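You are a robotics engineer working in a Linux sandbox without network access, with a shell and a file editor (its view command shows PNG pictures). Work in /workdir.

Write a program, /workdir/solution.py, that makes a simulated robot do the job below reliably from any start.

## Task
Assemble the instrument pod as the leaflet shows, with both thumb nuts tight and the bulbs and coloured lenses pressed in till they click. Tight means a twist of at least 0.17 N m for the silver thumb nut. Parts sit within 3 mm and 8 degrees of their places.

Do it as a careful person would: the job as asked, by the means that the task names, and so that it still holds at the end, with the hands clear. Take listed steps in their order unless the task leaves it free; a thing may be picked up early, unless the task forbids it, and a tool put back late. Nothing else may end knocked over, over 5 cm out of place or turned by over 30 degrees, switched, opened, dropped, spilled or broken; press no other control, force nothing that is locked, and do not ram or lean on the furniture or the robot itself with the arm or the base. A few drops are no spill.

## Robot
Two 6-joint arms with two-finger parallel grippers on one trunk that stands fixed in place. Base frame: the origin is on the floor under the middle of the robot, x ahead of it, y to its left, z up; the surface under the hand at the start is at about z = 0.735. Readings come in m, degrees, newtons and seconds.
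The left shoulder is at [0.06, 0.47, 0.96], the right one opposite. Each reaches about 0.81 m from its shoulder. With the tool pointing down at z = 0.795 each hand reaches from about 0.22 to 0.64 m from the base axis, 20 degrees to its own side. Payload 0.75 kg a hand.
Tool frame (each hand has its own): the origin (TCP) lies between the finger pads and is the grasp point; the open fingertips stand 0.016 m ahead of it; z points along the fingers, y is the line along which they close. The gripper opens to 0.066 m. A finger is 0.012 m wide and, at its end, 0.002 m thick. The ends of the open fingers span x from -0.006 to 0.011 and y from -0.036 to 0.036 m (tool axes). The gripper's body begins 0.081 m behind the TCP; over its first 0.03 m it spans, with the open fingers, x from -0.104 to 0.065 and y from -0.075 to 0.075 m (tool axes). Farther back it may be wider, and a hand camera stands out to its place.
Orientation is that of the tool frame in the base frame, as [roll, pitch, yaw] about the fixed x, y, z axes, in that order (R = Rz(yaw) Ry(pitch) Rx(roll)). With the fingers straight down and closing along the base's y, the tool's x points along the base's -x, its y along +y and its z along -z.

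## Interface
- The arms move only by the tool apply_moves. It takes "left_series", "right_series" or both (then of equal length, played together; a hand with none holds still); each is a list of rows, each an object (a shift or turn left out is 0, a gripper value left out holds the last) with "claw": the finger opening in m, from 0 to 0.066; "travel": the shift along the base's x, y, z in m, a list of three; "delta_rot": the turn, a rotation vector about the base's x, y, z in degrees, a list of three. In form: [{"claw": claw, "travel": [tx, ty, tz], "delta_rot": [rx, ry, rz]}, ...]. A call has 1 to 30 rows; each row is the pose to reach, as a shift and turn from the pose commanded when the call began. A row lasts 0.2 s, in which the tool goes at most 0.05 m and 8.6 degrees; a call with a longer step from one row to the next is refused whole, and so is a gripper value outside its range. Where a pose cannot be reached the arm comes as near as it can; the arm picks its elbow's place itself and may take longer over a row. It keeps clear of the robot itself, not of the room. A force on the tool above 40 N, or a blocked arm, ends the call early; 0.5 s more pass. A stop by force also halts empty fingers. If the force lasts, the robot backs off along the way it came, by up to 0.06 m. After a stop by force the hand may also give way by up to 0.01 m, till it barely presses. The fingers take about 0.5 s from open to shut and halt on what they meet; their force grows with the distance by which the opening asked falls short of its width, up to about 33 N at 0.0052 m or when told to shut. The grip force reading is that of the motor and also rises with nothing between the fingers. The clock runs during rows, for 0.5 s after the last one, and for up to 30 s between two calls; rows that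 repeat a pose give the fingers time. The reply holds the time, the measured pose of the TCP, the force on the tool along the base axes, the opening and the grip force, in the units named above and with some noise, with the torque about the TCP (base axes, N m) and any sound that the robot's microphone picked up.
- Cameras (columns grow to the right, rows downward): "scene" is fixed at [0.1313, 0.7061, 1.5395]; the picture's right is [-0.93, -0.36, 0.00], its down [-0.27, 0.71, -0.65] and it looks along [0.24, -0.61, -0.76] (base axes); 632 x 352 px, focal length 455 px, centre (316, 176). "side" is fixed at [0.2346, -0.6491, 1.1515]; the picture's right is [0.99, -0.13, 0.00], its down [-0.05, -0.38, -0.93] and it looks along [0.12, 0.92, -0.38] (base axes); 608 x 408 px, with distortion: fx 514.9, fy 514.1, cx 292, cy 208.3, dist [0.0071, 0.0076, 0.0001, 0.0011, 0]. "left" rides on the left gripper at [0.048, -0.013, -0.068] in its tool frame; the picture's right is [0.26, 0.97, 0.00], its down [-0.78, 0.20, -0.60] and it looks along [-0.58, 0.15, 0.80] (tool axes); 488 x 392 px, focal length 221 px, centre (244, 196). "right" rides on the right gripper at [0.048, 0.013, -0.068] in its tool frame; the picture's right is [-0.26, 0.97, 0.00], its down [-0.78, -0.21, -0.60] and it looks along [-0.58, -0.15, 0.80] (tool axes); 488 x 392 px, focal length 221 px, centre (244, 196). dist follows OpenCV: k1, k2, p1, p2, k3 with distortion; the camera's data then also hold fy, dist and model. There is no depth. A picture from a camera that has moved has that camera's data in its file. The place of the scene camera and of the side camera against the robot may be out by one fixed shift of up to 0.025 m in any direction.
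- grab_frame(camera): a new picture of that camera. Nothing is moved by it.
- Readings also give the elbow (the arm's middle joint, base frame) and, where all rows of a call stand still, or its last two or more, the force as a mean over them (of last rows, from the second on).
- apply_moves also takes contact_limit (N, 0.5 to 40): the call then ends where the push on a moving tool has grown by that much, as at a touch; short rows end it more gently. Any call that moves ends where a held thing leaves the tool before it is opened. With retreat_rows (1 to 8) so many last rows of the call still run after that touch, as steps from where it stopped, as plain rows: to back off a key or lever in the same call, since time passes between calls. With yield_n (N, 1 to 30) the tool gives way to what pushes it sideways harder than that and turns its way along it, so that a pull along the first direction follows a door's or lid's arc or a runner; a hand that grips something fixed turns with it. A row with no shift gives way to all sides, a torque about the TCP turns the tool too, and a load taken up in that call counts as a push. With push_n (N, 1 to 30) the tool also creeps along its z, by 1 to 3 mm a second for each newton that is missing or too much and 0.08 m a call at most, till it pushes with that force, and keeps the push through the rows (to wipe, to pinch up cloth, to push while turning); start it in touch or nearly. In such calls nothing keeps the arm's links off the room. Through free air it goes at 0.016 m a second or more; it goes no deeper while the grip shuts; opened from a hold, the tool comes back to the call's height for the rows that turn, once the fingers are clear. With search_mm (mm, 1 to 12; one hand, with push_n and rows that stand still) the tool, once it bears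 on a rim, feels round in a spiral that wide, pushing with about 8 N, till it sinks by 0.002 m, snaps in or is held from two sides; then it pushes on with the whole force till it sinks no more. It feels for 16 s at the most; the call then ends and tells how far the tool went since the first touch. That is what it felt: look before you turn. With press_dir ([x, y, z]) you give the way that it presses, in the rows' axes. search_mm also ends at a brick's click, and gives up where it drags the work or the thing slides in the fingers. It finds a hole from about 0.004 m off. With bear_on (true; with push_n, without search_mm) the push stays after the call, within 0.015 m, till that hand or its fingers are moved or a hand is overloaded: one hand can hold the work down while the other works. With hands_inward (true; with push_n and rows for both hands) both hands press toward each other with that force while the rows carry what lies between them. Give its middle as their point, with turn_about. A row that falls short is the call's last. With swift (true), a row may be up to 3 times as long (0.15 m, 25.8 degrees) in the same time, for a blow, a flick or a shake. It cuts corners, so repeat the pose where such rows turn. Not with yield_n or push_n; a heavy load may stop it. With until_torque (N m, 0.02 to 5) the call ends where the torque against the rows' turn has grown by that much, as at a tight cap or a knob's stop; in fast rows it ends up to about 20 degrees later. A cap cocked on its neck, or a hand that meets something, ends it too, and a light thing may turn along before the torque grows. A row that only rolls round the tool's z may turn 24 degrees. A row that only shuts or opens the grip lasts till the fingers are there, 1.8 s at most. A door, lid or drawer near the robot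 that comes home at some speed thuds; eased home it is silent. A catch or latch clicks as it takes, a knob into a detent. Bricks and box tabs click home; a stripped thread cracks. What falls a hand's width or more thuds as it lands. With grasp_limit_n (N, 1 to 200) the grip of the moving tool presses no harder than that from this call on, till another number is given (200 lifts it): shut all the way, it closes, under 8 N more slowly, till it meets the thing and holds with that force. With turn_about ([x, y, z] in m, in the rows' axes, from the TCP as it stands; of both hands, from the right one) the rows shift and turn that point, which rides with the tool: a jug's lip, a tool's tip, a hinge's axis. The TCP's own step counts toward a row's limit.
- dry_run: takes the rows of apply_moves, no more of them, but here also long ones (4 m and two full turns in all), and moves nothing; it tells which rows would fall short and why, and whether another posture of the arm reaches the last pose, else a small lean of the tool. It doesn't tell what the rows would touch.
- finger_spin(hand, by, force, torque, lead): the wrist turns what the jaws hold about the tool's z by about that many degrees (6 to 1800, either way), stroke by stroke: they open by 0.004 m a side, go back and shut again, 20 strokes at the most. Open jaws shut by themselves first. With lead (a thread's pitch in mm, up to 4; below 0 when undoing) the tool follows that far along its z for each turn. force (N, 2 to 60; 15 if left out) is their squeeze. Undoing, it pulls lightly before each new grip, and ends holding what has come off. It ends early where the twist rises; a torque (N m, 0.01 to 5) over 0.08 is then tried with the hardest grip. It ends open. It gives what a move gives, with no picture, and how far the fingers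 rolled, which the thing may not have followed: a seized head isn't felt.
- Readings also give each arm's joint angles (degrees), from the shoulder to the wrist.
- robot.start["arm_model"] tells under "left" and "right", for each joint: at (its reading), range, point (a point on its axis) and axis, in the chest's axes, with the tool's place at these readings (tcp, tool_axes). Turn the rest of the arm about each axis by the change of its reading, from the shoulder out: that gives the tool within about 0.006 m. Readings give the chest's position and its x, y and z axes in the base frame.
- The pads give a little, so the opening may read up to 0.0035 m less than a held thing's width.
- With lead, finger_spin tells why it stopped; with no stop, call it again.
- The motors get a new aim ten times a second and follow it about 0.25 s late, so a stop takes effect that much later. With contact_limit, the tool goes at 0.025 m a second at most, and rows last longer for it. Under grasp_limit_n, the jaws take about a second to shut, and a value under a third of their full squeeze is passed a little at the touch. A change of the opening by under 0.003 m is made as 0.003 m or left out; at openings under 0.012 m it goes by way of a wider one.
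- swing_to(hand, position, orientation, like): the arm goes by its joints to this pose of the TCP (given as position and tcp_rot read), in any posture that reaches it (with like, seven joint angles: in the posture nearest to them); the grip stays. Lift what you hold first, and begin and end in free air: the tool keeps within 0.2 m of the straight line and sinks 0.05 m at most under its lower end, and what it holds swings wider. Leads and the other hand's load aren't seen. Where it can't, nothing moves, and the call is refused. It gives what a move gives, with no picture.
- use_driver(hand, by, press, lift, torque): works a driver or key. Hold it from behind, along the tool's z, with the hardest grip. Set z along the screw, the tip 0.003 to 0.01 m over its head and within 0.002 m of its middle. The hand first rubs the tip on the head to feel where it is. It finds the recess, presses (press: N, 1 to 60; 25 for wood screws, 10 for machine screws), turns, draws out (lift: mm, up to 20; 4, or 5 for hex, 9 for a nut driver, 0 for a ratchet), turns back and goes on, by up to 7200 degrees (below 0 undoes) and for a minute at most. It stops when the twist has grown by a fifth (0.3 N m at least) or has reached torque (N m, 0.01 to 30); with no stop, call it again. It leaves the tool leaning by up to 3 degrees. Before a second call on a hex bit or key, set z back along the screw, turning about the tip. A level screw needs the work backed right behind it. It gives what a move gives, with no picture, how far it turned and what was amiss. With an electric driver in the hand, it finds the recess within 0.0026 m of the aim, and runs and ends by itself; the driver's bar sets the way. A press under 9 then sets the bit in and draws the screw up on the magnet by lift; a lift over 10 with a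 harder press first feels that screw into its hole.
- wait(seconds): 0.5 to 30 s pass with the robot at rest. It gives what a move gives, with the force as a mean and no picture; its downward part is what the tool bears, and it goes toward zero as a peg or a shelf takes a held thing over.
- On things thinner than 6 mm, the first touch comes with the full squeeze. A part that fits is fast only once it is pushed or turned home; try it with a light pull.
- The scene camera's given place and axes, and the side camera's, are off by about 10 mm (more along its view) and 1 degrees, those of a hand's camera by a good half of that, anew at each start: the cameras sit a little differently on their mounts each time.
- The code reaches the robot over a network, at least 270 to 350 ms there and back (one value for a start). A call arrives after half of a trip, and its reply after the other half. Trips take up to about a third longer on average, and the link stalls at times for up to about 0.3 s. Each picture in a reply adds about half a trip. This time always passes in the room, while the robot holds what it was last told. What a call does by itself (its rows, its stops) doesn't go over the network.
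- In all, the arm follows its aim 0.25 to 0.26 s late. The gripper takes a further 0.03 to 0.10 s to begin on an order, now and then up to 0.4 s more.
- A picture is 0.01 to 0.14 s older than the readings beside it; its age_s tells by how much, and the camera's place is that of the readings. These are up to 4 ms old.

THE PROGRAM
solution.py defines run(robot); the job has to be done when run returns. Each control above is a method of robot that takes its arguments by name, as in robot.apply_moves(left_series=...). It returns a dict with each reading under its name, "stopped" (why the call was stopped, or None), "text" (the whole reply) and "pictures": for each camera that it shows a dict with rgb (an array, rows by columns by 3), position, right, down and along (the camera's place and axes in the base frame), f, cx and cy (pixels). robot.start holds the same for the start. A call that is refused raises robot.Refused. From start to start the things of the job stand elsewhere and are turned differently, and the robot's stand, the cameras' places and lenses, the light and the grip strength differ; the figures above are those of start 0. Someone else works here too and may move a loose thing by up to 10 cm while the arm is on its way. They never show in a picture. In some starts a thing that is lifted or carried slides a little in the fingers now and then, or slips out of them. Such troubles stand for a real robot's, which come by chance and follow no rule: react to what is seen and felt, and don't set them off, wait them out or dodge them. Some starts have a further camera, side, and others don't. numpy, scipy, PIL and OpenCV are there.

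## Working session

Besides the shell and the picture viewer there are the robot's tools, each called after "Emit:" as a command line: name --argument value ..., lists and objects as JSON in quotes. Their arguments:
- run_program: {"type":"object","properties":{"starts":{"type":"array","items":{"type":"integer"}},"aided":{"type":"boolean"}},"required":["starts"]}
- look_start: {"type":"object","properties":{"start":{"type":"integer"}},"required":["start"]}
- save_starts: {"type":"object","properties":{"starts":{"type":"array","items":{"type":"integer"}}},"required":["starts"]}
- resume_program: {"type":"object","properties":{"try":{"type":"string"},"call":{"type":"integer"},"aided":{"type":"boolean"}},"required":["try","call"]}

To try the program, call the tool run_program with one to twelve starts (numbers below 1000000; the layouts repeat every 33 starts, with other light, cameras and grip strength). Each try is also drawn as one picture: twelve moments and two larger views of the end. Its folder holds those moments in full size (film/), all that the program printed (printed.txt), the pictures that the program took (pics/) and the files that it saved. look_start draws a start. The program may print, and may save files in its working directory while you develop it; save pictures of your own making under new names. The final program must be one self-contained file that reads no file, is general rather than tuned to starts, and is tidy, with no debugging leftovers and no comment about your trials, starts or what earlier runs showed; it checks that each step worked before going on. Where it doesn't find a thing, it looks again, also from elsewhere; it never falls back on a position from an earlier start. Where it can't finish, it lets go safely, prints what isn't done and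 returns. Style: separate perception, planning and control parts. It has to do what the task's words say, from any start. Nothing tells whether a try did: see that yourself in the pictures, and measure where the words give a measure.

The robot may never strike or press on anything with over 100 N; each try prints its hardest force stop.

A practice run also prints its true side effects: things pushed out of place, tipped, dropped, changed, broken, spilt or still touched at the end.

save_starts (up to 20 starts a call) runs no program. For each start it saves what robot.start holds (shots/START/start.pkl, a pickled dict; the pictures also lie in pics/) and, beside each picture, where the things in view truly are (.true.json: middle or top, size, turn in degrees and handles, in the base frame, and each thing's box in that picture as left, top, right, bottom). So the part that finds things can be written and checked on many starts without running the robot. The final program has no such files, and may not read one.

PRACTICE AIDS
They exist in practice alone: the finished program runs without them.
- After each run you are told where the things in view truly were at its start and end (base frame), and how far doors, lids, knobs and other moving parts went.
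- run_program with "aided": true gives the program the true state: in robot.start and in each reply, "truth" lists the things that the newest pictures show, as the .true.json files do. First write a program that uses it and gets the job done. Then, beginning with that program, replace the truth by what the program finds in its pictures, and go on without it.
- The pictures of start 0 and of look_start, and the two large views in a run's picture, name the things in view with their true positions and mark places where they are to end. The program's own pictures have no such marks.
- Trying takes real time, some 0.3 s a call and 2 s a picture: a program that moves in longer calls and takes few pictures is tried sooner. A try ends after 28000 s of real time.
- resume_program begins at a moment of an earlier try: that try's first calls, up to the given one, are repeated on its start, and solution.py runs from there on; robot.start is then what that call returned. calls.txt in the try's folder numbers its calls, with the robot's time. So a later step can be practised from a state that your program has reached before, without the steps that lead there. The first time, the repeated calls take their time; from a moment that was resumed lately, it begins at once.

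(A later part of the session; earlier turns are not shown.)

```bash
cd /workdir && cat src/a_geometry.py src/b_edges.py src/c_shapes.py
```

```text
import itertools
from dataclasses import dataclass
from functools import cached_property

import cv2
import numpy as np
from scipy.ndimage import gaussian_filter1d
from scipy.spatial import ConvexHull, cKDTree
from scipy.spatial.transform import Rotation

MM = 1e-3
DEG = np.pi / 180
X, Y, Z = np.eye(3)


class Failed(Exception):
    """A step did not work and cannot be carried on as it stands."""


# ======================================================================================
# Geometry. A pose is a 4 x 4 matrix; most functions also take stacks of them.
# ======================================================================================

def turn(axis, angle):
    """Pose that turns about coordinate axis 0, 1 or 2."""
    angle = np.asarray(angle, float)
    i, j = (axis + 1) % 3, (axis + 2) % 3
    T = np.tile(np.eye(4), angle.shape + (1, 1))
    T[..., i, i] = T[..., j, j] = np.cos(angle)
    T[..., j, i] = np.sin(angle)
    T[..., i, j] = -np.sin(angle)
    return T


def shift(p):
    p = np.asarray(p, float)
    T = np.tile(np.eye(4), p.shape[:-1] + (1, 1))
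    T[..., :3, 3] = p
    return T


def twist(x, centre=(0, 0, 0)):
    """Pose that turns by the rotation vector x[3:] about a centre and shifts by x[:3]."""
    T = np.eye(4)
    T[:3, :3] = Rotation.from_rotvec(x[3:]).as_matrix()
    T[:3, 3] = x[:3] + np.asarray(centre) - T[:3, :3] @ centre
    return T


def untwist(T, centre=(0, 0, 0)):
    """Inverse of twist."""
    return np.r_[carry(T, centre) - centre, Rotation.from_matrix(T[:3, :3]).as_rotvec()]


def gap(A, B):
    """Shift and rotation vector that lead from pose A to pose B."""
    return untwist(B @ inv(A), A[:3, 3])


def blend(A, B, t):
    return twist(gap(A, B) * t, A[:3, 3]) @ A


def inv(T):
    out = np.array(T, float)
    out[..., :3, :3] = np.swapaxes(T[..., :3, :3], -1, -2)
    out[..., :3, 3] = -(out[..., :3, :3] @ T[..., :3, 3:])[..., 0]
    return out


def carry(T, points):
    return np.asarray(points, float) @ T[:3, :3].T + T[:3, 3]


def unit(v):
    return v / np.maximum(np.linalg.norm(v, axis=-1, keepdims=True), 1e-12)


def wrap(angle):
    return (angle + np.pi) % (2 * np.pi) - np.pi


def yaw_of(T):
    return np.arctan2(T[1, 0], T[0, 0])


def level(p, yaw):
    return shift(p) @ turn(2, yaw)


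def tool_pose(p, yaw, tilt):
    """Fingers down at p; a positive tilt leans them toward the heading yaw, camera underneath."""
    return shift(p) @ turn(2, yaw) @ turn(1, np.pi - np.asarray(tilt))


# ======================================================================================
# Arm model
# ======================================================================================

SIDE = {"left": 1, "right": -1}
UPPER_ARM = np.array([0.05955, 0, 0.3])
FOREARM = 0.3
WRIST_TO_TCP = 0.1997
JOINT_AXES = (2, 1, 1, 2, 1, 2)
JOINT_LIMITS = np.array([[-175, 175], [-104, 70], [2, 178], [-175, 175], [-105, 126], [-175, 175]]) * DEG
READ_INDEX = [0, 1, 3, 4, 5, 6]
READ_SIGN = {"left": np.array([-1, 1, 1, -1, 1, -1]), "right": np.ones(6)}
MAX_OPENING = 0.066


def shoulder(hand):
    return np.array([0.06, 0.47 * SIDE[hand], 0.96])


def joint_frames(hand, q):
    """The frames of the six joints and of the tool."""
    links = (shoulder(hand), 0 * Z, UPPER_ARM, FOREARM * Z, 0 * Z, 0 * Z)
    T, frames = np.eye(4), []
    for j in range(6):
        T = T @ shift(links[j]) @ turn(JOINT_AXES[j], q[..., j])
        frames.append(T)
    return frames + [T @ shift(WRIST_TO_TCP * Z)]


def forward(hand, q):
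    return joint_frames(hand, q)[-1]


def jacobian(hand, q, point=None):
    """Motion of a point on the tool (the TCP by default) and turn of the tool for each joint."""
    frames = joint_frames(hand, q)
    point = frames[-1][:3, 3] if point is None else point
    axes = np.array([F[:3, a] for F, a in zip(frames, JOINT_AXES)])
    origins = np.array([F[:3, 3] for F in frames[:6]])
    return np.hstack([np.cross(axes, point - origins), axes]).T


def inverse(hand, T, bend=1):
    """Joint angles with the elbow up and the wrist bent to the given side; NaN if out of reach."""
    w = T[..., :3, 3] - WRIST_TO_TCP * T[..., :3, 2] - shoulder(hand)
    upper, crank = np.linalg.norm(UPPER_ARM), np.arctan2(UPPER_ARM[0], UPPER_ARM[2])
    c = ((w ** 2).sum(-1) - upper ** 2 - FOREARM ** 2) / (2 * upper * FOREARM)
    elbow = np.arccos(np.where(abs(c) <= 1, c, np.nan))
    q0 = np.arctan2(w[..., 1], w[..., 0])
    q1 = (np.arctan2(np.hypot(w[..., 0], w[..., 1]), w[..., 2])
          - np.arctan2(FOREARM * np.sin(elbow), upper + FOREARM * c) - crank)
    q2 = elbow + crank
    M = inv(turn(2, q0) @ turn(1, q1 + q2)) @ T
    q3 = np.arctan2(bend * M[..., 1, 2], bend * M[..., 0, 2])
    q4 = bend * np.arccos(np.clip(M[..., 2, 2], -1, 1))
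    q5 = np.arctan2(bend * M[..., 2, 1], -bend * M[..., 2, 0])
    return np.stack([q0, q1, q2, q3, q4, q5], -1)


def weight_levers(hand, q):
    """Levers (m) of the arm's weight about the joints: at the elbow, the wrist and the TCP."""
    frames = joint_frames(hand, q)

    def lever(j, k):
        arm = frames[k][..., :3, 3] - frames[j][..., :3, 3]
        return -(np.cross(arm, Z) * frames[j][..., :3, JOINT_AXES[j]]).sum(-1)

    return np.stack([lever(1, 2), lever(1, 3), lever(2, 3), lever(3, 6), lever(4, 6)], -1)


def read_pose(reply, hand):
    T = shift(reply[hand + "_position"])
    T[:3, :3] = Rotation.from_euler("xyz", reply[hand + "_tcp_rot"], degrees=True).as_matrix()
    return T


def read_joints(reply, hand):
    """The rounded joint readings, sharpened with the finer readings of the TCP and the elbow."""
    q = np.array(reply[hand + "_joint angles"])[READ_INDEX] * READ_SIGN[hand] * DEG
    frames = joint_frames(hand, q)
    elbow = frames[2][:3, 3]
    A = np.vstack([jacobian(hand, q), jacobian(hand, q, elbow)[:3] * [1, 1, 0, 0, 0, 0], np.eye(6)])
    b = np.r_[gap(frames[-1], read_pose(reply, hand)), reply[hand + "_elbow"] - elbow, np.zeros(6)]
    noise = np.repeat([5e-5, 6e-4, 7e-5, 6e-4], [3, 3, 3, 6])
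    return q + np.linalg.lstsq(A / noise[:, None], b / noise, rcond=None)[0]


# ======================================================================================
# Perception: cameras and edge measurement
# ======================================================================================

LIGHT = np.array([0.3, 0.5, 0.2])
WARM = np.array([1.0, 0.0, -1.0])
RED = np.array([1.0, -0.5, -0.5])
GREEN = np.array([-0.6, 1.1, -0.5])
BLUE = np.array([-0.5, -0.5, 1.0])


@dataclass
class View:
    """A picture with the pose of its camera and a mask of what the hand hides."""
    rgb: np.ndarray
    focal: float
    centre: np.ndarray
    pose: np.ndarray
    hidden: np.ndarray = None

    @property
    def eye(self):
        return self.pose[:3, 3]

    def local(self, points):
        return (np.asarray(points) - self.eye) @ self.pose[:3, :3]

    def project(self, points):
        c = self.local(points)
        return self.centre + self.focal * c[..., :2] / np.maximum(c[..., 2:], 1e-3)

    def rays(self, pixels):
        c = (np.asarray(pixels, float) - self.centre) / self.focal
        return np.concatenate([c, np.ones_like(c[..., :1])], -1) @ self.pose[:3, :3].T

    def on_plane(self, pixels, z):
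        d = self.rays(pixels)
        return self.eye + d * (z - self.eye[2]) / np.minimum(d[..., 2:], -1e-3)

    def sees(self, points, margin=3):
        uv = self.project(points)
        size = np.array(self.rgb.shape[1::-1])
        inside = np.all((uv > margin) & (uv < size - 1 - margin), -1) & (self.local(points)[..., 2] > 0.01)
        if self.hidden is None:
            return inside
        u, v = np.moveaxis(np.clip(uv, 0, size - 1).astype(int), -1, 0)
        return inside & ~self.hidden[v, u]

    def colours(self, pixels):
        pixels = pixels.astype(np.float32)
        return cv2.remap(self.rgb, pixels[..., 0], pixels[..., 1], cv2.INTER_CUBIC,
                         borderMode=cv2.BORDER_REPLICATE)


@dataclass
class Edges:
    """Samples along the edges of a thing. Crossing an edge along its normal, the colour mix falls.

    facing is +1 or -1 for samples that count only where the normal points to or away from the camera.
    """
    points: np.ndarray
    tangents: np.ndarray
    normals: np.ndarray
    mix: np.ndarray
    facing: np.ndarray

    def moved(self, T):
        R = T[:3, :3].T
        return Edges(carry(T, self.points), self.tangents @ R, self.normals @ R, self.mix, self.facing)

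    def only(self, keep):
        return Edges(*(a[keep] for a in vars(self).values()))

    def __add__(self, other):
        return Edges(*(np.concatenate(p) for p in zip(vars(self).values(), vars(other).values())))


def joined(parts):
    return sum(parts[1:], parts[0])


def flat_edges(outline, z, mix, facing=0):
    """Edges of a level outline (mm) at height z (mm); the colour mix is higher inside it."""
    points, normals = (np.c_[a, np.zeros(len(a))] for a in outline)
    n = len(points)
    return Edges((points + z * Z) * MM, np.cross(Z, normals), normals, np.tile(mix, (n, 1)), np.full(n, facing))


def line_edges(a, b, normal, mix, n):
    """Edges along a straight line from a to b (mm)."""
    a, b = np.array(a, float), np.array(b, float)
    points = a + (b - a) * (np.arange(n)[:, None] + 0.5) / n
    return Edges(points * MM, *(np.tile(v, (n, 1)) for v in (unit(b - a), normal, mix)), np.zeros(n))


def circle(x, y, radius, n, start=0, end=360):
    a = (start + (np.arange(n) + 0.5) / n * (end - start)) * DEG
    normals = np.c_[np.cos(a), np.sin(a)]
    return (x, y) + radius * normals, normals


def rounded_box(x, y, half_x, half_y, corner, step):
    """Outline of a rectangle with round corners, sampled about every step."""
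    pieces = []
    for sign in (1, -1):
        for axis, (across, along) in enumerate(((half_x, half_y), (half_y, half_x))):
            n = max(1, round(2 * (along - corner) / step))
            t = ((np.arange(n) + 0.5) / n * 2 - 1) * (along - corner)
            normal = sign * np.eye(2)[axis]
            pieces.append((across * normal + t[:, None] * np.eye(2)[1 - axis], np.tile(normal, (n, 1))))
    for k, (sx, sy) in enumerate(((1, 1), (-1, 1), (-1, -1), (1, -1))):
        pieces.append(circle(sx * (half_x - corner), sy * (half_y - corner), corner,
                             int(1.6 * corner / step), 90 * k, 90 * k + 90))
    return np.vstack([p for p, _ in pieces]) + (x, y), np.vstack([n for _, n in pieces])


@dataclass
class Matches:
    """Edge samples matched in a picture: how far off each is (px), and how a shift would change that."""
    index: np.ndarray
    points: np.ndarray
    offset: np.ndarray
    slope: np.ndarray
    weight: np.ndarray
    expected: int

    def rows(self, centre):
        """Change of each sample's place across its edge for a twist about the centre."""
        return np.hstack([self.slope, np.cross(self.points - centre, self.slope)])

    def good(self, within=0.8):
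        return int((abs(self.offset) < within).sum())

    def share(self, within=0.8):
        return self.good(within) / max(self.expected, 1)


def match_edges(view, edges, reach, least=2.5):
    """Looks for each edge sample within reach (px) of where it is expected."""
    front = ((view.eye - edges.points) * edges.normals).sum(1)
    index = np.flatnonzero(view.sees(edges.points) & (edges.facing * front >= 0))
    if not len(index):
        return Matches(index, np.zeros((0, 3)), np.zeros(0), np.zeros((0, 3)), np.zeros(0), 0)
    e = edges.only(index)
    uv = view.project(e.points)
    across = unit(view.project(e.points + 1e-4 * e.tangents) - uv)[:, ::-1] * (1, -1)
    across *= np.sign(((view.project(e.points + 1e-4 * e.normals) - uv) * across).sum(1))[:, None]
    s = np.arange(-reach - 2, reach + 2.01, 0.5)
    profile = (view.colours(uv[:, None] + across[:, None] * s[:, None]) * e.mix[:, None]).sum(2)
    fall = -2 * gaussian_filter1d(profile, 2 * max(0.6, reach / 5), axis=1, order=1)
    peak = (fall >= np.roll(fall, 1, 1)) & (fall > np.roll(fall, -1, 1)) & (abs(s) < reach + 1)
    score = fall * peak * np.exp(-0.5 * (s / (0.8 * reach)) ** 2)
    k, n = np.clip(score.argmax(1), 1, len(s) - 2), np.arange(len(uv))
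    before, top, after = fall[n, k - 1], fall[n, k], fall[n, k + 1]
    offset = s[k] + 0.25 * (before - after) / np.minimum(before - 2 * top + after, -1e-6)
    keep = (score[n, k] > 0) & (top > least)
    depth = view.local(e.points)[:, 2:]
    slope = np.c_[across * view.focal, -((uv - view.centre) * across).sum(1)] / depth @ view.pose[:3, :3].T
    return Matches(index[keep], e.points[keep], offset[keep], slope[keep],
                   np.minimum(top[keep] / 10, 1), len(index))


def robust_step(A, offset, weight, scale, prior, pull):
    """Weighted least squares that discounts outliers; prior is an information matrix pulling to pull."""
    step = np.zeros(A.shape[1])
    for width in (2 * scale, scale, scale):
        w = weight / (1 + ((offset - A @ step) / width) ** 2) / EDGE_NOISE ** 2
        information = A.T @ (A * w[:, None])
        step = np.linalg.solve(information + prior, A.T @ (w * offset) + prior @ pull)
    return step, information


EDGE_NOISE = 0.7


# ======================================================================================
# Perception: shapes (mm). The world frame lies on top of the parts board, under the pod's usual
# place: x runs across the board toward the leaflet, y along it toward the speedometer's ring.
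# ======================================================================================

TABLE_Z = -10 * MM
BOARD = (20, 0, 144.5, 300)
RACKS = ((-65, 225, 4.2), (-25, -220, 4.8))
RACK_HALF = (10.8, 56)
RACK_MIX = np.array([-0.4, 1.2, 0])
SOCKETS = ((25, -8), (0, -8), (-25, -8))
STUDS = ((0, 95), (0, -95))
GAUGE_RINGS = ((45, 28.3, 30.7), (-53, 19.3, 21.7))
FASCIA_HOLES = ((45, 26.4), (-53, 17.2))
POD_OUTLINE = (0, 0, 43, 112, 27)
POD_FLOOR = 3
POD_RIM = 17.3
SOCKET_TOP = 10.4
STUD_TOP = 50
FASCIA_TOP = 18.4
BAR = (0, -8, 38.6, 10.2)
BAR_TOP = 28.7
COLLARS = {"green": (25, GREEN), "blue": (0, BLUE), "red": (-25, RED)}

FINGER_HULL = np.array([(x, y, z) for z, y, xs in (
    (16, 0, (-1.3, 8.4)), (16, 1.8, (-1.3, 8.4)), (-24, 3.9, (-15.5, 22.7)), (-24, 19.2, (-10, 17)),
    (-48, 6, (-25, 32)), (-48, 29, (-16, 22)), (-68, 8, (-13, 20)), (-68, 32, (-13, 20))) for x in xs])


def box_corners(x, y, z):
    return np.array(list(itertools.product(x, y, z))) * MM


def faces(corners):
    return np.unique(ConvexHull(corners).equations.round(5), axis=0).astype(np.float32)


def board_edges():
    outline = rounded_box(*BOARD, 4, 14)
    parts = [flat_edges(outline, 0, WARM, -1), flat_edges(outline, TABLE_Z / MM, WARM, 1)]
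    for x, y, hole in RACKS:
        parts += [flat_edges(circle(x, y + dy, hole, 10), 10, -LIGHT) for dy in (-45, 0, 45)]
        rack = rounded_box(x, y, *RACK_HALF, 1, 7)
        parts += [flat_edges(rack, 10, -RACK_MIX, -1), flat_edges(rack, 0, -RACK_MIX, 1)]
    return joined(parts)


def pod_edges():
    outline, on_wood = rounded_box(*POD_OUTLINE, 6), np.array([-0.8, -0.4, 0.4])
    parts = [flat_edges(outline, POD_RIM, on_wood, -1), flat_edges(outline, 0, on_wood, 1),
             flat_edges(rounded_box(0, 0, 40, 109, 24, 6), POD_RIM, -LIGHT)]
    for y, inner, outer in GAUGE_RINGS:
        parts += [flat_edges(circle(0, y, outer, 28, 20, 340), 11.7, LIGHT),
                  flat_edges(circle(0, y, inner, 28, 20, 340), 11.7, -LIGHT)]
    for x, y in SOCKETS:
        parts += [flat_edges(circle(x, y, 7.25, 16), SOCKET_TOP, LIGHT),
                  flat_edges(circle(x, y, 4.7, 10), SOCKET_TOP, -LIGHT, 1)]
    return joined(parts)


def fascia_edges():
    bar = rounded_box(*BAR, 4, 6)
    parts = [flat_edges(rounded_box(*POD_OUTLINE, 6), FASCIA_TOP, GREEN, -1),
             flat_edges(rounded_box(*POD_OUTLINE, 6), 0, GREEN, 1),
             flat_edges(bar, BAR_TOP, -GREEN, -1), flat_edges(bar, FASCIA_TOP, -GREEN, 1)]
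    parts += [flat_edges(circle(0, y, r, 28), FASCIA_TOP, -GREEN) for y, r in FASCIA_HOLES]
    parts += [flat_edges(circle(x, y, 3.2, 8), FASCIA_TOP, -LIGHT) for x, y in STUDS]
    for x, mix in COLLARS.values():
        parts += [flat_edges(circle(x, BAR[1], 9.5, 16), BAR_TOP, mix),
                  flat_edges(circle(x, BAR[1], 6.4, 12), BAR_TOP, -mix)]
    return joined(parts)


def finger_edges(opening):
    """The outlines of both fingertips in the tool frame, as the hand's camera sees them when wide open."""
    parts = []
    for side in (1, -1):
        for a, b, normal, n in (((8.7, 2.46, 14.4), (16.54, 19.18, -24), X, 20),
                                ((7.5, 0, 15.6), (-0.5, 0, 15.6), Z, 8),
                                ((-1.78, 0.1, 14.4), (-15.51, 3.89, -24), -X, 14)):
            a, b = ((np.array(p) + opening / MM / 2 * Y) * (1, side, 1) for p in (a, b))
            parts.append(line_edges(a, b, normal, -LIGHT, n))
    return joined(parts)


def finger_corners(opening):
    """The corners (m) of each finger in the tool frame."""
    return [(FINGER_HULL * MM + opening / 2 * Y) * (1, side, 1) for side in (1, -1)]


def silhouette(view, solids, grow=0):
    """Mask of convex solids, each given by its corners."""
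    mask = np.zeros(view.rgb.shape[:2], np.uint8)
    for corners in solids:
        uv = np.clip(view.project(corners), -2e4, 2e4)
        cv2.fillConvexPoly(mask, cv2.convexHull(np.round(uv).astype(np.int32)), 1)
    return cv2.dilate(mask, np.ones((2 * grow + 1,) * 2, np.uint8)) > 0


BOARD_EDGES = board_edges()
POD_EDGES = pod_edges()
FASCIA_EDGES = fascia_edges()
```

```bash
cd /workdir && cat src/d_calibration.py
```

```text
# ======================================================================================
# Perception: top views, fitting a shape to pictures, and calibration of the arms
# ======================================================================================

@dataclass
class Grid:
    """A top view of the world: rows run along x and columns along y."""
    x: tuple
    y: tuple
    step: float

    def points(self, z):
        x, y = np.meshgrid(np.arange(*self.x, self.step), np.arange(*self.y, self.step), indexing="ij")
        return np.stack([x, y, np.full_like(x, z)], -1)

    def place(self, row, column):
        return np.array([self.x[0] + row * self.step, self.y[0] + column * self.step])


def top_view(view, grid, z):
    """The picture laid on the plane at height z, and how sharply it shows each cell (0 if not at all)."""
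    points = grid.points(z)
    ray = view.eye - points
    distance = np.linalg.norm(ray, axis=-1)
    sharpness = view.sees(points) * np.maximum(ray[..., 2] / distance - 0.4, 0) / distance ** 2
    return view.colours(np.clip(view.project(points), -1, 2000)), sharpness


def mosaic(views, grid, z, feature):
    """A feature of the colours, averaged over the pictures on the plane at height z."""
    total = weight = 0
    for view in views:
        rgb, sharpness = top_view(view, grid, z)
        total, weight = total + feature(rgb) * sharpness[..., None], weight + sharpness
    return (total / (weight[..., None] + 1e-6)).astype(np.float32)


def box_distance(points, x, y, half_x, half_y, corner=0):
    """Signed distance (mm) of points (m) from a level rectangle with round corners (mm)."""
    d = abs(points[..., :2] / MM - (x, y)) - (half_x - corner, half_y - corner)
    return np.linalg.norm(np.maximum(d, 0), axis=-1) + np.minimum(d.max(-1), 0) - corner


def floor_height(points):
    return np.where(box_distance(points, *BOARD) < 0, 0, TABLE_Z)


def best_placement(image, grid, pattern, radius, yaws):
    """The level pose at which a pattern (a function of points in its own frame) matches a top view best."""
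    n = int(radius / grid.step)
    span = (-n * grid.step, (n + 0.5) * grid.step)
    local = Grid(span, span, grid.step).points(0)
    padded = cv2.copyMakeBorder(image, n, n, n, n, cv2.BORDER_CONSTANT)
    best = (-np.inf, None)
    for yaw in yaws:
        template = pattern(carry(turn(2, -yaw), local)).astype(np.float32)
        score = cv2.matchTemplate(padded, template, cv2.TM_CCORR) / abs(template).sum()
        cell = np.unravel_index(score.argmax(), score.shape)
        if score[cell] > best[0]:
            best = (score[cell], level([*grid.place(*cell), 0], yaw))
    return best


def ramp(value, low, high):
    return np.clip((value - low) / (high - low), 0, 1)


def warmth(rgb):
    return (rgb[..., 0] - rgb[..., 2]) / (rgb[..., 0] + rgb[..., 2] + 20)


def find_board(views):
    """Rough pose of the wooden board, with the dark pod on it, on the blue table; None if it isn't there."""
    wood = np.median(np.concatenate([v.rgb[~v.hidden & (warmth(v.rgb) > 0.1)] for v in views]) @ LIGHT)

    def feature(rgb):
        dark = ramp(rgb @ LIGHT / wood, 0.6, 0.45)
        return np.stack([(2 * ramp(warmth(rgb), 0, -0.1) - 1) * (1 - dark), dark], -1)

    def pattern(p):
        d = box_distance(p, *BOARD)
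        bare = (d < 0) & (box_distance(p, 58, 0, 105, 115) > 0)
        return np.stack([(d > 0) * (d < 40) - 1.0 * bare, 1.5 * (box_distance(p, *POD_OUTLINE) < 0) - bare], -1)

    grid = Grid((-0.3, 0.4), (-0.6, 0.6), 0.004)
    score, pose = best_placement(mosaic(views, grid, 0, feature), grid, pattern, 0.38, np.arange(-16, 17, 2) * DEG)
    return pose if score > 0.15 else None


def wood_colour(views):
    grid = Grid((-0.11, 0.15), (-0.29, 0.29), 0.006)
    bare = box_distance(grid.points(0), 58, 0, 115, 125) > 0
    tops = [top_view(view, grid, 0) for view in views]
    return np.median(np.concatenate([rgb[(seen > 0) & bare & (warmth(rgb) > 0.1)] for rgb, seen in tops]), 0)


def spread(metres, radians):
    """Information matrix of a pose that is known to within these lengths and angles."""
    return np.diag(np.r_[np.broadcast_to(metres, 3), np.broadcast_to(radians, 3)] ** -2.0)


def fit_shape(views, edges_for, pose, prior, reaches, middle=(0, 0, 0)):
    """Moves a shape until its edges lie on those in the pictures; edges_for(view, pose, reach) gives them."""
    start = pose
    for reach in reaches:
        found = [match_edges(v, edges_for(v, pose, reach), reach) for v in views]
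        centre = carry(pose, middle)
        step, information = robust_step(
            np.vstack([m.rows(centre) for m in found]), np.concatenate([m.offset for m in found]),
            np.concatenate([m.weight for m in found]), reach / 4, prior, untwist(start @ inv(pose), centre))
        pose = twist(step, centre) @ pose
    return Fit(pose, information, sum(m.good() for m in found), sum(m.expected for m in found))


@dataclass
class Fit:
    pose: np.ndarray
    information: np.ndarray
    good: int
    expected: int

    @property
    def share(self):
        return self.good / max(self.expected, 1)


def from_above(view, edges):
    """Leaves out what is seen at a grazing angle, where edges crowd and hide each other."""
    return edges.only(unit(view.eye - edges.points)[:, 2] > 0.42)


def rigid(edges):
    return lambda view, pose, reach: from_above(view, edges.moved(pose))


def fit_camera(view, pod_pose, prior, reaches):
    """The camera's pose from the edges of the board and of the pod, which may have slid on it."""
    start, view = view.pose, View(**vars(view))
    for k, reach in enumerate(reaches):
        fixed, loose = (match_edges(view, from_above(view, e), reach) for e in (BOARD_EDGES, POD_EDGES.moved(pod_pose)))
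        A = np.block([[-fixed.rows(view.eye), np.zeros((len(fixed.index), 3))],
                      [-loose.rows(view.eye), loose.rows(pod_pose[:3, 3])[:, [0, 1, 5]]]])
        hold = np.zeros((9, 9))
        hold[:6, :6] = prior
        hold[6:, 6:] = np.diag(np.array([1 * MM, 1 * MM, 0.5 * DEG]) ** -2.0) * (1 if reach > 3 else 0.01)
        step, information = robust_step(A, np.r_[fixed.offset, loose.offset], np.r_[fixed.weight, loose.weight],
                                        reach / 4, hold, np.r_[gap(view.pose, start), 0, 0, 0])
        view.pose = twist(step[:6], view.eye) @ view.pose
        pod_pose = twist(np.r_[step[6:8], 0, 0, 0, step[8]], pod_pose[:3, 3]) @ pod_pose
    slide = information[:6, 6:]
    own = information[:6, :6] - slide @ np.linalg.solve(information[6:, 6:] + hold[6:, 6:], slide.T)
    return Fit(view.pose, own, fixed.good() + loose.good(), fixed.expected + loose.expected)


USUAL_BASE = shift([-0.39, -0.03, -0.745])


class Calibration:
    """Where one hand and its camera truly are, given the joint readings.

    The unknowns are the camera's seat on the hand (6), offsets of the joints after the first (5), the give
    of four joints under the arm's weight, and the turn (1) and shift (3) of the arm's base.
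    """
    UNCERTAINTY = np.r_[[7 * MM] * 3, np.array([1, 1, 1, 1, 1, 3, 3, 3, 1.5, 1.5, 1.5, 1.5, 4]) * DEG, [25 * MM] * 3]
    SCATTER = np.linalg.inv(spread(0.3 * MM, 0.06 * DEG))

    def __init__(self, hand, mount, rough_base):
        self.hand, self.nominal_mount, self.rough_base = hand, mount, rough_base
        self.x = np.zeros(len(self.UNCERTAINTY))
        self.sightings = []

    def offsets(self, q, x):
        give = weight_levers(self.hand, q)[..., 1:] * x[11:15]
        return np.r_[0, x[6:11]] + give @ np.eye(4, 6, 1)

    def base(self, x=None):
        x = self.x if x is None else x
        return level(x[16:], x[15]) @ self.rough_base

    def tool(self, q, x=None):
        x = self.x if x is None else x
        return self.base(x) @ forward(self.hand, q + self.offsets(q, x))

    def mount(self, x=None):
        return twist((self.x if x is None else x)[:6], self.nominal_mount[:3, 3]) @ self.nominal_mount

    def joints(self, T, bend):
        """The joint readings at which the tool truly has the pose T."""
        q = inverse(self.hand, inv(self.base()) @ T, bend)
        return q - self.offsets(q - np.r_[0, self.x[6:11]], self.x)

    def wrist_bend(self, q):
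        return q[..., 4] + self.x[9]

    def shoulder(self):
        return carry(self.base(), shoulder(self.hand))

    def add(self, q, fit):
        """Takes in a fitted camera pose: in the world at the joint readings q, or on the hand if q is None."""
        information = fit.information @ np.linalg.inv(np.eye(6) + self.SCATTER @ fit.information)
        values, vectors = np.linalg.eigh((information + information.T) / 2)
        self.sightings.append((q, fit.pose, np.sqrt(np.maximum(values, 0))[:, None] * vectors.T))
        for _ in range(3):
            errors = self.errors(self.x)
            weight = 1 / np.sqrt(1 + (errors ** 2).sum(1, keepdims=True) / max(25, np.median((errors ** 2).sum(1))))
            steps = np.diag(self.UNCERTAINTY * 1e-4)
            J = np.stack([((self.errors(self.x + s) - errors) * weight).ravel() * 1e4 for s in steps], 1)
            self.x = self.x - self.UNCERTAINTY * np.linalg.solve(
                J.T @ J + np.eye(len(self.x)), J.T @ (errors * weight).ravel() + self.x / self.UNCERTAINTY)

    def errors(self, x):
        in_world = np.array([q is not None for q, _, _ in self.sightings])
        tools = np.tile(np.eye(4), (len(in_world), 1, 1))
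        if in_world.any():
            tools[in_world] = self.tool(np.array([q for q, _, _ in self.sightings if q is not None]), x)
        cameras, seen = tools @ self.mount(x), np.array([pose for _, pose, _ in self.sightings])
        turns = Rotation.from_matrix((cameras @ inv(seen))[:, :3, :3]).as_rotvec()
        gaps = np.hstack([cameras[:, :3, 3] - seen[:, :3, 3], turns])
        return np.einsum("nij,nj->ni", np.array([w for _, _, w in self.sightings]), gaps)


def fit_mount(view, opening):
    """The camera's pose on the hand, from a view (posed in the tool frame) of the open fingertips."""
    edges = finger_edges(opening)
    guesses = itertools.product((0, -7 * MM, 7 * MM), (0, -7 * MM, 7 * MM), (0, -9 * MM, 9 * MM))
    fits = []
    for guess in guesses:
        fits.append(fit_shape([view], lambda _, pose, __: edges.moved(pose), shift(guess), spread(10 * MM, DEG),
                              (20, 14, 10, 7, 5, 3, 2, 2)))
        if fits[-1].share > 0.9:
            break
    fit = max(fits, key=lambda f: f.share)
    pose = inv(fit.pose) @ view.pose
    lever = np.eye(6)
    lever[:3, 3:] = np.cross(np.eye(3), pose[:3, 3])
    return Fit(pose, lever.T @ fit.information @ lever, fit.good, fit.expected)
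```

```bash
cd /workdir && cat src/e_parts.py
```

```text
# ======================================================================================
# Perception: the loose parts. A part's frame has its origin at the end that goes in first and its
# z along its axis; a gauge's x points to its key.
# ======================================================================================

WOOD = np.array([170.0, 138, 98])


def excess(rgb, channel):
    """How far one colour channel stands above the two others."""
    return (rgb[..., channel] - np.delete(rgb, channel, -1).max(-1)) / (rgb[..., channel] + 20)


def neutral(rgb):
    return ramp(abs(warmth(rgb) - 0.045), 0.16, 0.09) * ramp(excess(rgb, 1), 0.15, 0.05)


TINTS = {
    "red": lambda rgb: ramp(excess(rgb, 0), 0.33, 0.48),
    "green": lambda rgb: ramp(excess(rgb, 1), 0.12, 0.28),
    "blue": lambda rgb: ramp(excess(rgb, 2), 0.22, 0.33),
    "brass": lambda rgb: ramp((rgb[..., 1] - rgb[..., 2]) / (rgb[..., 1] + 20), 0.32, 0.45),
    "teal": lambda rgb: ramp((rgb[..., 1] - rgb[..., 0]) / (rgb[..., 1] + 20), 0.27, 0.4) * ramp(excess(rgb, 2), 0.14, 0.07),
    "grey": lambda rgb: neutral(rgb) * ramp(rgb @ LIGHT, 30, 70),
    "pale": lambda rgb: neutral(rgb) * ramp(rgb.min(-1), 95, 135),
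    "black": lambda rgb: ramp(rgb.max(-1), 105, 80) * ramp(abs(warmth(rgb)), 0.2, 0.12),
}


@dataclass
class Solid:
    """A convex piece of a part."""
    corners: np.ndarray
    tint: str = None
    planes: np.ndarray = None

    def __post_init__(self):
        if self.planes is None:
            self.planes = faces(self.corners)

    def moved(self, T):
        return Solid(carry(T, self.corners), self.tint, self.planes @ inv(T))

    def hides(self, points, eye):
        """Whether the solid lies between each point and the eye."""
        height = points @ self.planes[:, :3].T + self.planes[:, 3] + 0.05 * MM
        rate = (eye - points) @ self.planes[:, :3].T
        t = -height / np.where(abs(rate) < 1e-9, 1e-9, rate)
        return np.where(rate < 0, t, 0).max(1) < np.where(rate >= 0, t, 1).min(1)

    def skin(self, step):
        """Points spread over the surface."""
        points = []
        for a, b, c in self.corners[ConvexHull(self.corners).simplices]:
            n = int(max(np.linalg.norm(b - a), np.linalg.norm(c - a), np.linalg.norm(c - b)) / step * 1.5) + 1
            u, v = np.triu_indices(n + 1)
            points.append(a + np.outer(u / n, b - a) + np.outer((v - u) / n, c - a))
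        points = np.vstack(points)
        return points[np.unique(np.round(points / step), axis=0, return_index=True)[1]]


def slab(tint, *layers):
    """A solid from outlines (mm), each given with its height."""
    return Solid(np.vstack([np.c_[outline[0], np.full(len(outline[0]), z)] for z, outline in layers]) * MM, tint)


def lathe(tint, *profile):
    """A round solid from its profile of (height, radius) in mm."""
    return slab(tint, *((z, circle(0, 0, r * 1.003, 32)) for z, r in profile))


def finger_solids(opening):
    return [Solid(corners) for corners in finger_corners(opening)]


def unscreened(view, edges, screens):
    for screen in screens:
        edges = edges.only(~screen.hides(edges.points, view.eye))
    return edges


def outline_edges(view, solid, others, reach):
    """The outline of a solid as the camera sees it past the others. Its contrast is taken from the picture."""
    ring = cv2.convexHull(view.project(solid.corners).astype(np.float32), returnPoints=False)[:, 0]
    corners = solid.corners[np.r_[ring, ring[0]]]
    run = np.r_[0, np.linalg.norm(np.diff(view.project(corners), axis=0), axis=1).cumsum()]
    at = np.linspace(0, run[-1], int(np.clip(run[-1] / 2, 12, 70)), endpoint=False) + 1e-3
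    k = np.clip(np.searchsorted(run, at) - 1, 0, len(ring) - 1)
    along = corners[k + 1] - corners[k]
    points = corners[k] + along * ((at - run[k]) / np.maximum(run[k + 1] - run[k], 1e-6))[:, None]
    normals = unit(np.cross(along, view.eye - points))
    depth = ((points - solid.corners.mean(0)) * normals).sum(1, keepdims=True)
    normals *= np.sign(depth)
    aside = (reach + 1) * view.local(points)[:, 2:] / view.focal
    within, beyond = points - normals * np.minimum(aside, abs(depth)), points + normals * aside
    inner, outer = view.colours(view.project(np.array([within, beyond])))
    hue = unit(inner + outer)
    mix = unit(inner - outer - 0.6 * hue * ((inner - outer) * hue).sum(1, keepdims=True))
    clear = np.ones(len(at), bool)
    for other in (s for s in others if s.tint == solid.tint):
        clear &= ~other.hides(2 * (points + 0.5 * MM * normals) - view.eye, view.eye)
    return unscreened(view, Edges(points, unit(along), normals, mix, np.zeros(len(at))).only(clear), others)


@dataclass(eq=False)
class Kind:
    """What a part looks like: its solids, the tint by which it is spotted, and the marks on its top and bottom."""
    name: str
    tint: str
    solids: list
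    marks: Edges = None
    under_marks: Edges = None
    needle: tuple = None
    outlined: bool = True

    def __post_init__(self):
        self.corners = np.vstack([s.corners for s in self.solids])
        self.skin = np.vstack([s.skin(3.5 * MM) for s in self.solids])
        self.height = self.corners[:, 2].max()
        self.radius = max(s.corners[:, 1].max() for s in self.solids)
        self.middle = self.height / 2 * Z
        self.keyed = self.needle is not None or not self.outlined
        self.lying = shift(self.radius * Z) @ turn(1, np.pi / 2) @ shift(-self.middle)

    @cached_property
    def probes(self):
        """A few points just under the surface of each solid."""
        step = max(self.radius, self.height / 2) / 3
        return [(s.tint, s.skin(step) - 0.6 * MM * unit(s.skin(step) - s.corners.mean(0))) for s in self.solids]

    def edges(self, view, pose, reach, screens=()):
        solids = [s.moved(pose) for s in self.solids] if self.outlined else []
        parts = [outline_edges(view, s, [o for o in (*solids, *screens) if o is not s], reach) for s in solids]
        for marks, up in ((self.marks, pose[:3, 2]), (self.under_marks, -pose[:3, 2])):
            if marks:
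                marks = marks.moved(pose)
                parts.append(unscreened(view, marks.only(unit(view.eye - marks.points) @ up > 0.3), screens))
        return joined(parts)

    def fit(self, views, pose, prior, reaches=(4, 3, 2, 2), screens=()):
        return fit_shape(views, lambda view, T, reach: self.edges(view, T, reach, screens), pose, prior, reaches,
                         self.middle)


def lens_kind(tint):
    return Kind(tint + " lens", tint, [lathe(tint, (0, 3.2), (1.5, 4.25), (7, 4.25)),
                                       lathe(tint, (7, 6.3), (14.5, 6.05), (16.7, 5.2), (17.8, 3.3))])


def gauge_kind(name, body, bezel, angle, length):
    needle = joined([line_edges((3, 0.6 * side, 34), (length, 0.6 * side, 34), side * Y, RED, length) for side in (1, -1)])
    solids = [lathe("grey", (0, body), (28.8, body)), lathe("pale", (28.8, bezel), (29.6, bezel), (33.8, bezel - 3.1)),
              Solid(box_corners((body - 1, body + 4.3), (-3, 3), (3, 10)), "black")]
    return Kind(name, "pale", solids, needle.moved(turn(2, angle)) + flat_edges(circle(0, 0, 1.9, 10), 34.5, -LIGHT),
                needle=(angle, length))


BULB = Kind("bulb", "pale", [lathe("brass", (0, 2.3), (2, 3.7), (7.5, 3.75)), lathe("grey", (7.5, 6), (15.6, 6)),
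                             lathe("pale", (16.4, 5), (23.5, 5), (26.7, 2.8))])
LENSES = {tint: lens_kind(tint) for tint in COLLARS}
NUT = Kind("thumb nut", "pale", [lathe("grey", (0, 8.7), (3, 8.7)), lathe("grey", (3, 12.1), (12.8, 12.1))],
           flat_edges(circle(0, 0, 12.1, 30), 12.8, LIGHT, 1) + flat_edges(circle(0, 0, 2.9, 20), 12.8, -LIGHT),
           flat_edges(circle(0, 0, 2.9, 20), 0, -LIGHT))
GAUGES = (gauge_kind("speedometer", 27, 28.8, 125 * DEG, 19), gauge_kind("fuel gauge", 17.9, 19.9, 60 * DEG, 11))
FASCIA = Kind("fascia", "teal", [slab("teal", *((z, rounded_box(*POD_OUTLINE, 8)) for z in (0, FASCIA_TOP))),
                                 slab("black", *((z, rounded_box(*BAR, 4, 20)) for z in (FASCIA_TOP, BAR_TOP)))],
              FASCIA_EDGES, outlined=False)


@dataclass(eq=False)
class Part:
    """A part, its pose, whether it rests level, and its pose in the pod's frame once it has been fitted."""
    kind: Kind
    pose: np.ndarray
    steady: bool = True
    seat: np.ndarray = None

    @property
    def middle(self):
        return carry(self.pose, self.kind.middle)

    @property
    def solids(self):
        return [s.moved(self.pose) for s in self.kind.solids]


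# ======================================================================================
# Perception: finding the parts
# ======================================================================================

WORK_AREA = Grid((-0.21, 0.245), (-0.43, 0.43), 0.002)


def masked(view, solids):
    return View(view.rgb, view.focal, view.centre, view.pose, view.hidden | silhouette(view, [s.corners for s in solids], 1))


def spots(views, kind, count):
    """The likeliest places of a kind of part: where its tint stands out from what is around."""
    large = kind.radius > 0.015
    image = mosaic(views, WORK_AREA, 0.028 if large else 0.003, lambda rgb: TINTS[kind.tint](rgb)[..., None])[..., 0]
    width = (0.55 * kind.radius if large else 0.005) / WORK_AREA.step
    score = cv2.GaussianBlur(image, (0, 0), width) - cv2.GaussianBlur(image, (0, 0), 2.5 * width)
    found = []
    while len(found) < count and score.max() > 0.05:
        row, column = np.unravel_index(score.argmax(), score.shape)
        cv2.circle(score, (int(column), int(row)), int(3.5 * width), 0, -1)
        found.append(np.r_[WORK_AREA.place(row, column), 0])
    return found


def best_views(views, point, count):
    """The views that show a place most sharply and in full."""
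    ring = point + np.c_[circle(0, 0, 0.015, 8)[0], np.zeros(8)]
    rays = np.array([v.eye - point for v in views])
    merit = [v.sees(ring).mean() ** 3 for v in views] * np.maximum(unit(rays)[:, 2] - 0.4, 0) / (rays ** 2).sum(1)
    return [views[k] for k in np.argsort(-merit)[:count] if merit[k] > 0.1 * merit.max()]


def attitudes(kind):
    """The turns in which a part may lie, and whether each is one in which it rests on a level top."""
    if kind.keyed:
        tilts = {0: True, 9: False, 17: False, 90: True}
    elif kind is NUT:
        tilts = {0: True, 90: True, 180: True, **{t: False for t in (25, 50, 68, 112, 130, 155)}}
    else:
        tilts = {90: True, 180: True, 0: True, 65: False, 115: False}
    turns = [(turn(2, yaw * DEG) @ turn(1, tilt * DEG), steady) for tilt, steady in tilts.items()
             for yaw in (range(0, 360, 15 if steady else 30) if tilt % 180 else [0])]
    return np.array([T for T, _ in turns]), np.array([steady for _, steady in turns])


def tint_share(views, kind, poses):
    """For each pose, how much of the part falls on the right tints in the pictures."""
    totals, counts = np.zeros((2, len(kind.probes), len(poses)))
    for total, count, (tint, probes) in zip(totals, counts, kind.probes):
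        points = probes @ np.swapaxes(poses[:, :3, :3], 1, 2) + poses[:, None, :3, 3]
        for view in views:
            seen = view.sees(points)
            total += (TINTS[tint](view.colours(view.project(points))) * seen).sum(1)
            count += 0.7 * seen.sum(1) + 0.3 * len(probes)
    return totals.sum(0) / counts.sum(0) * (1 if kind.keyed else ramp((totals / counts).min(0), -0.2, 0.3))


def isolation(views, kind, pose):
    """How little of the part's tint there is right around it in the pictures."""
    shares = []
    for view in views:
        inner, outer = (silhouette(view, [carry(pose, kind.corners)], grow) for grow in (2, 6))
        around = view.rgb[outer & ~inner & ~view.hidden]
        shares.append(TINTS[kind.tint](around).mean() if len(around) else 0)
    return ramp(np.mean(shares), 0.75, 0.1)


def needle_turn(views, kind, pose):
    """How far a gauge is turned about its axis from the given pose, by its red needle."""
    angle, length = kind.needle
    turns = np.arange(-180, 180, 2) * DEG
    rays = turn(2, angle + turns)[:, None, :3, 0] * np.linspace(3, length, 12)[:, None] + 34 * Z
    points = carry(pose, rays * MM)
    redness = sum((v.colours(v.project(points)) @ RED) * v.sees(points) for v in views)
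    return turns[gaussian_filter1d(np.sort(redness)[:, :8].mean(1), 1, mode="wrap").argmax()]


def settled(kind, poses, floor):
    """The poses raised or lowered until the part just touches the floor."""
    points = np.vstack([p for _, p in kind.probes]) @ np.swapaxes(poses[:, :3, :3], 1, 2) + poses[:, None, :3, 3]
    return shift(((floor(points) - points[..., 2]).max(1, keepdims=True) + 0.5 * MM) * Z) @ poses


def resting_prior(steady):
    return spread([4 * MM, 4 * MM, (1 if steady else 4) * MM], [DEG, DEG, 15 * DEG] if steady else 15 * DEG)


@dataclass
class Sighting:
    pose: np.ndarray
    steady: bool
    score: float


def refine(views, kind, pose, steady):
    """Fits a resting part's edges from a pose that is nearly right, and scores the result from 0 to 1."""
    if kind is FASCIA:
        fit = kind.fit(views, pose, resting_prior(steady), (10, 7, 5, 3, 2, 2))
        return Sighting(fit.pose, steady, fit.share - 0.05 * (not steady))
    fit = kind.fit(views, pose, resting_prior(steady), (6, 4, 3, 2, 2))
    if kind.needle:
        fit = kind.fit(views, fit.pose @ turn(2, needle_turn(views, kind, fit.pose)), resting_prior(steady))
    score = np.sqrt(fit.share * tint_share(views, kind, fit.pose[None])[0]) * isolation(views, kind, fit.pose)
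    return Sighting(fit.pose, steady, score - 0.05 * (not steady))


def recognise(views, kind, spot, floor, tries=4):
    """The pose near a spot in which a part best explains the pictures."""
    turns, steady = attitudes(kind)
    poses = shift(spot) @ turns @ shift(-kind.middle)
    for step in (max(4 * MM, kind.radius / 4), 1.5 * MM):
        moves = shift([(x, y, 0) for x in np.arange(-2, 3) * step for y in np.arange(-2, 3) * step])
        tried = settled(kind, (moves[None] @ poses[:, None]).reshape(-1, 4, 4), floor)
        shares = tint_share(views, kind, tried).reshape(len(poses), -1)
        poses, share = tried.reshape(len(poses), -1, 4, 4)[np.arange(len(poses)), shares.argmax(1)], shares.max(1)
    share, found = share - 0.04 * ~steady + (kind is NUT) * (abs(turns[:, 2, 2]) > 0.99), []
    while len(found) < tries and share.max() > 0.3:
        k = share.argmax()
        found.append(refine(views, kind, poses[k], steady[k]))
        alike = turns[:, :3, 2] @ turns[k, :3, 2] > np.cos((12 if kind.keyed else 35) * DEG)
        share[alike & (steady == steady[k])] = 0
    return max(found, key=lambda s: s.score, default=Sighting(poses[0], True, 0))


def find_fascia(views):
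    def pattern(p):
        d = box_distance(p, *POD_OUTLINE)
        holes = [np.hypot(p[..., 0], p[..., 1] - y * MM) < r * MM for y, r in FASCIA_HOLES]
        plate = (d < 0) & ~np.any([*holes, box_distance(p, *BAR) < 0], 0)
        return np.where(plate, 1.0, -1.0 * (d < 12))

    grid = Grid(WORK_AREA.x, WORK_AREA.y, 0.003)
    image = mosaic(views, grid, FASCIA_TOP * MM, lambda rgb: 2 * TINTS["teal"](rgb)[..., None] - 1)[..., 0]
    _, pose = best_placement(image, grid, pattern, 0.135, np.arange(0, 360, 4) * DEG)
    views = best_views(views, pose[:3, 3], 4) or views
    return max((refine(views, FASCIA, pose @ turn(2, yaw), steady) for yaw in (0, np.pi) for steady in (True, False)),
               key=lambda s: s.score)


def rough_pod(views, covered):
    """The pod's pose to within a few millimetres, by its dark back or by the fascia that covers it."""
    if covered:
        tint, height = "teal", (POD_RIM + FASCIA_TOP) * MM
    else:
        tint, height = "black", 0.01
    grid = Grid((-0.16, 0.18), (-0.26, 0.26), 0.003)
    image = mosaic(views, grid, height, lambda rgb: 2 * TINTS[tint](rgb)[..., None] - 1)[..., 0]

    def pattern(p):
        d = box_distance(p, *POD_OUTLINE)
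        return np.where(d < 0, 1.0, -1.5 * (d < 15))

    return best_placement(image, grid, pattern, 0.135, np.arange(-45, 46, 3) * DEG)[1]


def find_parts(views, kind, count, floor):
    """Up to count parts of a kind, the surest first."""
    if kind is FASCIA:
        found = [find_fascia(views)]
    else:
        close = [(spot, best_views(views, spot, 3)) for spot in spots(views, kind, count + 5)]
        found = [recognise(near, kind, spot, floor, 4 if kind is NUT else 2) for spot, near in close if near]
    parts = []
    for sighting in sorted(found, key=lambda s: -s.score):
        part = Part(kind, sighting.pose, sighting.steady)
        if sighting.score > 0.45 and all(np.linalg.norm(part.middle - p.middle) > 1.6 * kind.radius for p in parts):
            parts.append(part)
    return parts[:count]


class Scene:
    """What is known of the pod and the parts."""
    POD_BOX = slab("black", *((z, rounded_box(*POD_OUTLINE, 8)) for z in (0, POD_RIM)))

    def __init__(self):
        self.pod = np.eye(4)
        self.parts = []

    def fitted(self, *kinds):
        return [p for p in self.parts if p.seat is not None and (not kinds or p.kind in kinds)]

    def loose(self, *kinds):
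        return [p for p in self.parts if p.seat is None and (not kinds or p.kind in kinds)]

    def floor(self, points):
        """The height at which something would come to rest over these points."""
        height = floor_height(points)
        for x, y, _ in RACKS:
            height = np.where(box_distance(points, x, y, *RACK_HALF) < -1, 0.01, height)
        for pose, top in [(self.pod, POD_FLOOR)] + [(p.pose, FASCIA_TOP) for p in self.parts if p.kind is FASCIA]:
            height = np.where(box_distance(carry(inv(pose), points), *POD_OUTLINE) < -1, pose[2, 3] + top * MM, height)
        return height

    def pod_edges(self, view, pose, _=None):
        """The edges of the pod, or of the fascia on it, that the fitted parts don't hide from a camera."""
        covers = self.fitted(FASCIA)
        edges = FASCIA_EDGES.moved(covers[0].seat) if covers else POD_EDGES
        screens = [s.moved(pose @ p.seat) for p in self.fitted(*((NUT, *LENSES.values()) if covers else ()))
                   for s in p.kind.solids]
        return unscreened(view, from_above(view, edges.moved(pose)), screens)

    def shows_pod(self, view):
        """How many of the pod's edge samples the view takes in."""
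        return view.sees(self.pod_edges(view, self.pod).points).sum()

    def see_pod(self, views, guess=None):
        """The pod's pose as these pictures show it, or None. The pose that is kept is made level."""
        prior = spread([5 * MM, 5 * MM, MM], [0.3 * DEG, 0.3 * DEG, 3 * DEG])
        fit = fit_shape(views, self.pod_edges, self.pod if guess is None else guess, prior, (12, 8, 6, 4, 3, 2, 2))
        if fit.share < 0.55 or fit.good < 30:
            return None
        self.pod = level([*fit.pose[:2, 3], 0], yaw_of(fit.pose))
        for part in self.fitted():
            part.pose = self.pod @ part.seat
        return fit.pose

    def take_stock(self, views, wanted, inside_pod=False):
        """Finds loose parts until there are as many of each kind as wanted, if the pictures show them."""
        known = [s for p in self.parts if not (inside_pod and p.kind is FASCIA) for s in p.solids]
        views = [masked(v, known + ([] if inside_pod else [self.POD_BOX.moved(self.pod)])) for v in views]
        for kind, count in wanted.items():
            missing = count - sum(p.kind is kind for p in self.parts)
            found = find_parts(views, kind, missing, self.floor) if missing else []
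            self.parts += found
            views = [masked(v, [s for p in found for s in p.solids]) for v in views] if found else views


def see_held(view, mount, held, opening):
    """Fits a held part's pose in the tool frame. It may have slid between the fingers, but hardly across them."""
    view, fingers = View(view.rgb, view.focal, view.centre, mount), finger_solids(opening)
    snug = held.kind.fit([view], held.pose, spread([1.5 * MM, 0.5 * MM, MM], 1.5 * DEG), (4, 3, 2, 2), fingers)
    if snug.share > 0.8:
        return snug
    loose = [held.kind.fit([view], shift(slide) @ held.pose, spread([4 * MM, MM, 4 * MM], [3 * DEG, 8 * DEG, 3 * DEG]),
                           (9, 7, 5, 4, 3, 2, 2), fingers) for slide in (0 * Z, 4 * MM * Z, 3 * MM * X, -3 * MM * X)]
    return max(snug, *loose, key=lambda fit: fit.share - 0.1 * (fit is not snug)
               - 15 * np.linalg.norm(carry(fit.pose, held.kind.middle) - held.middle))
```

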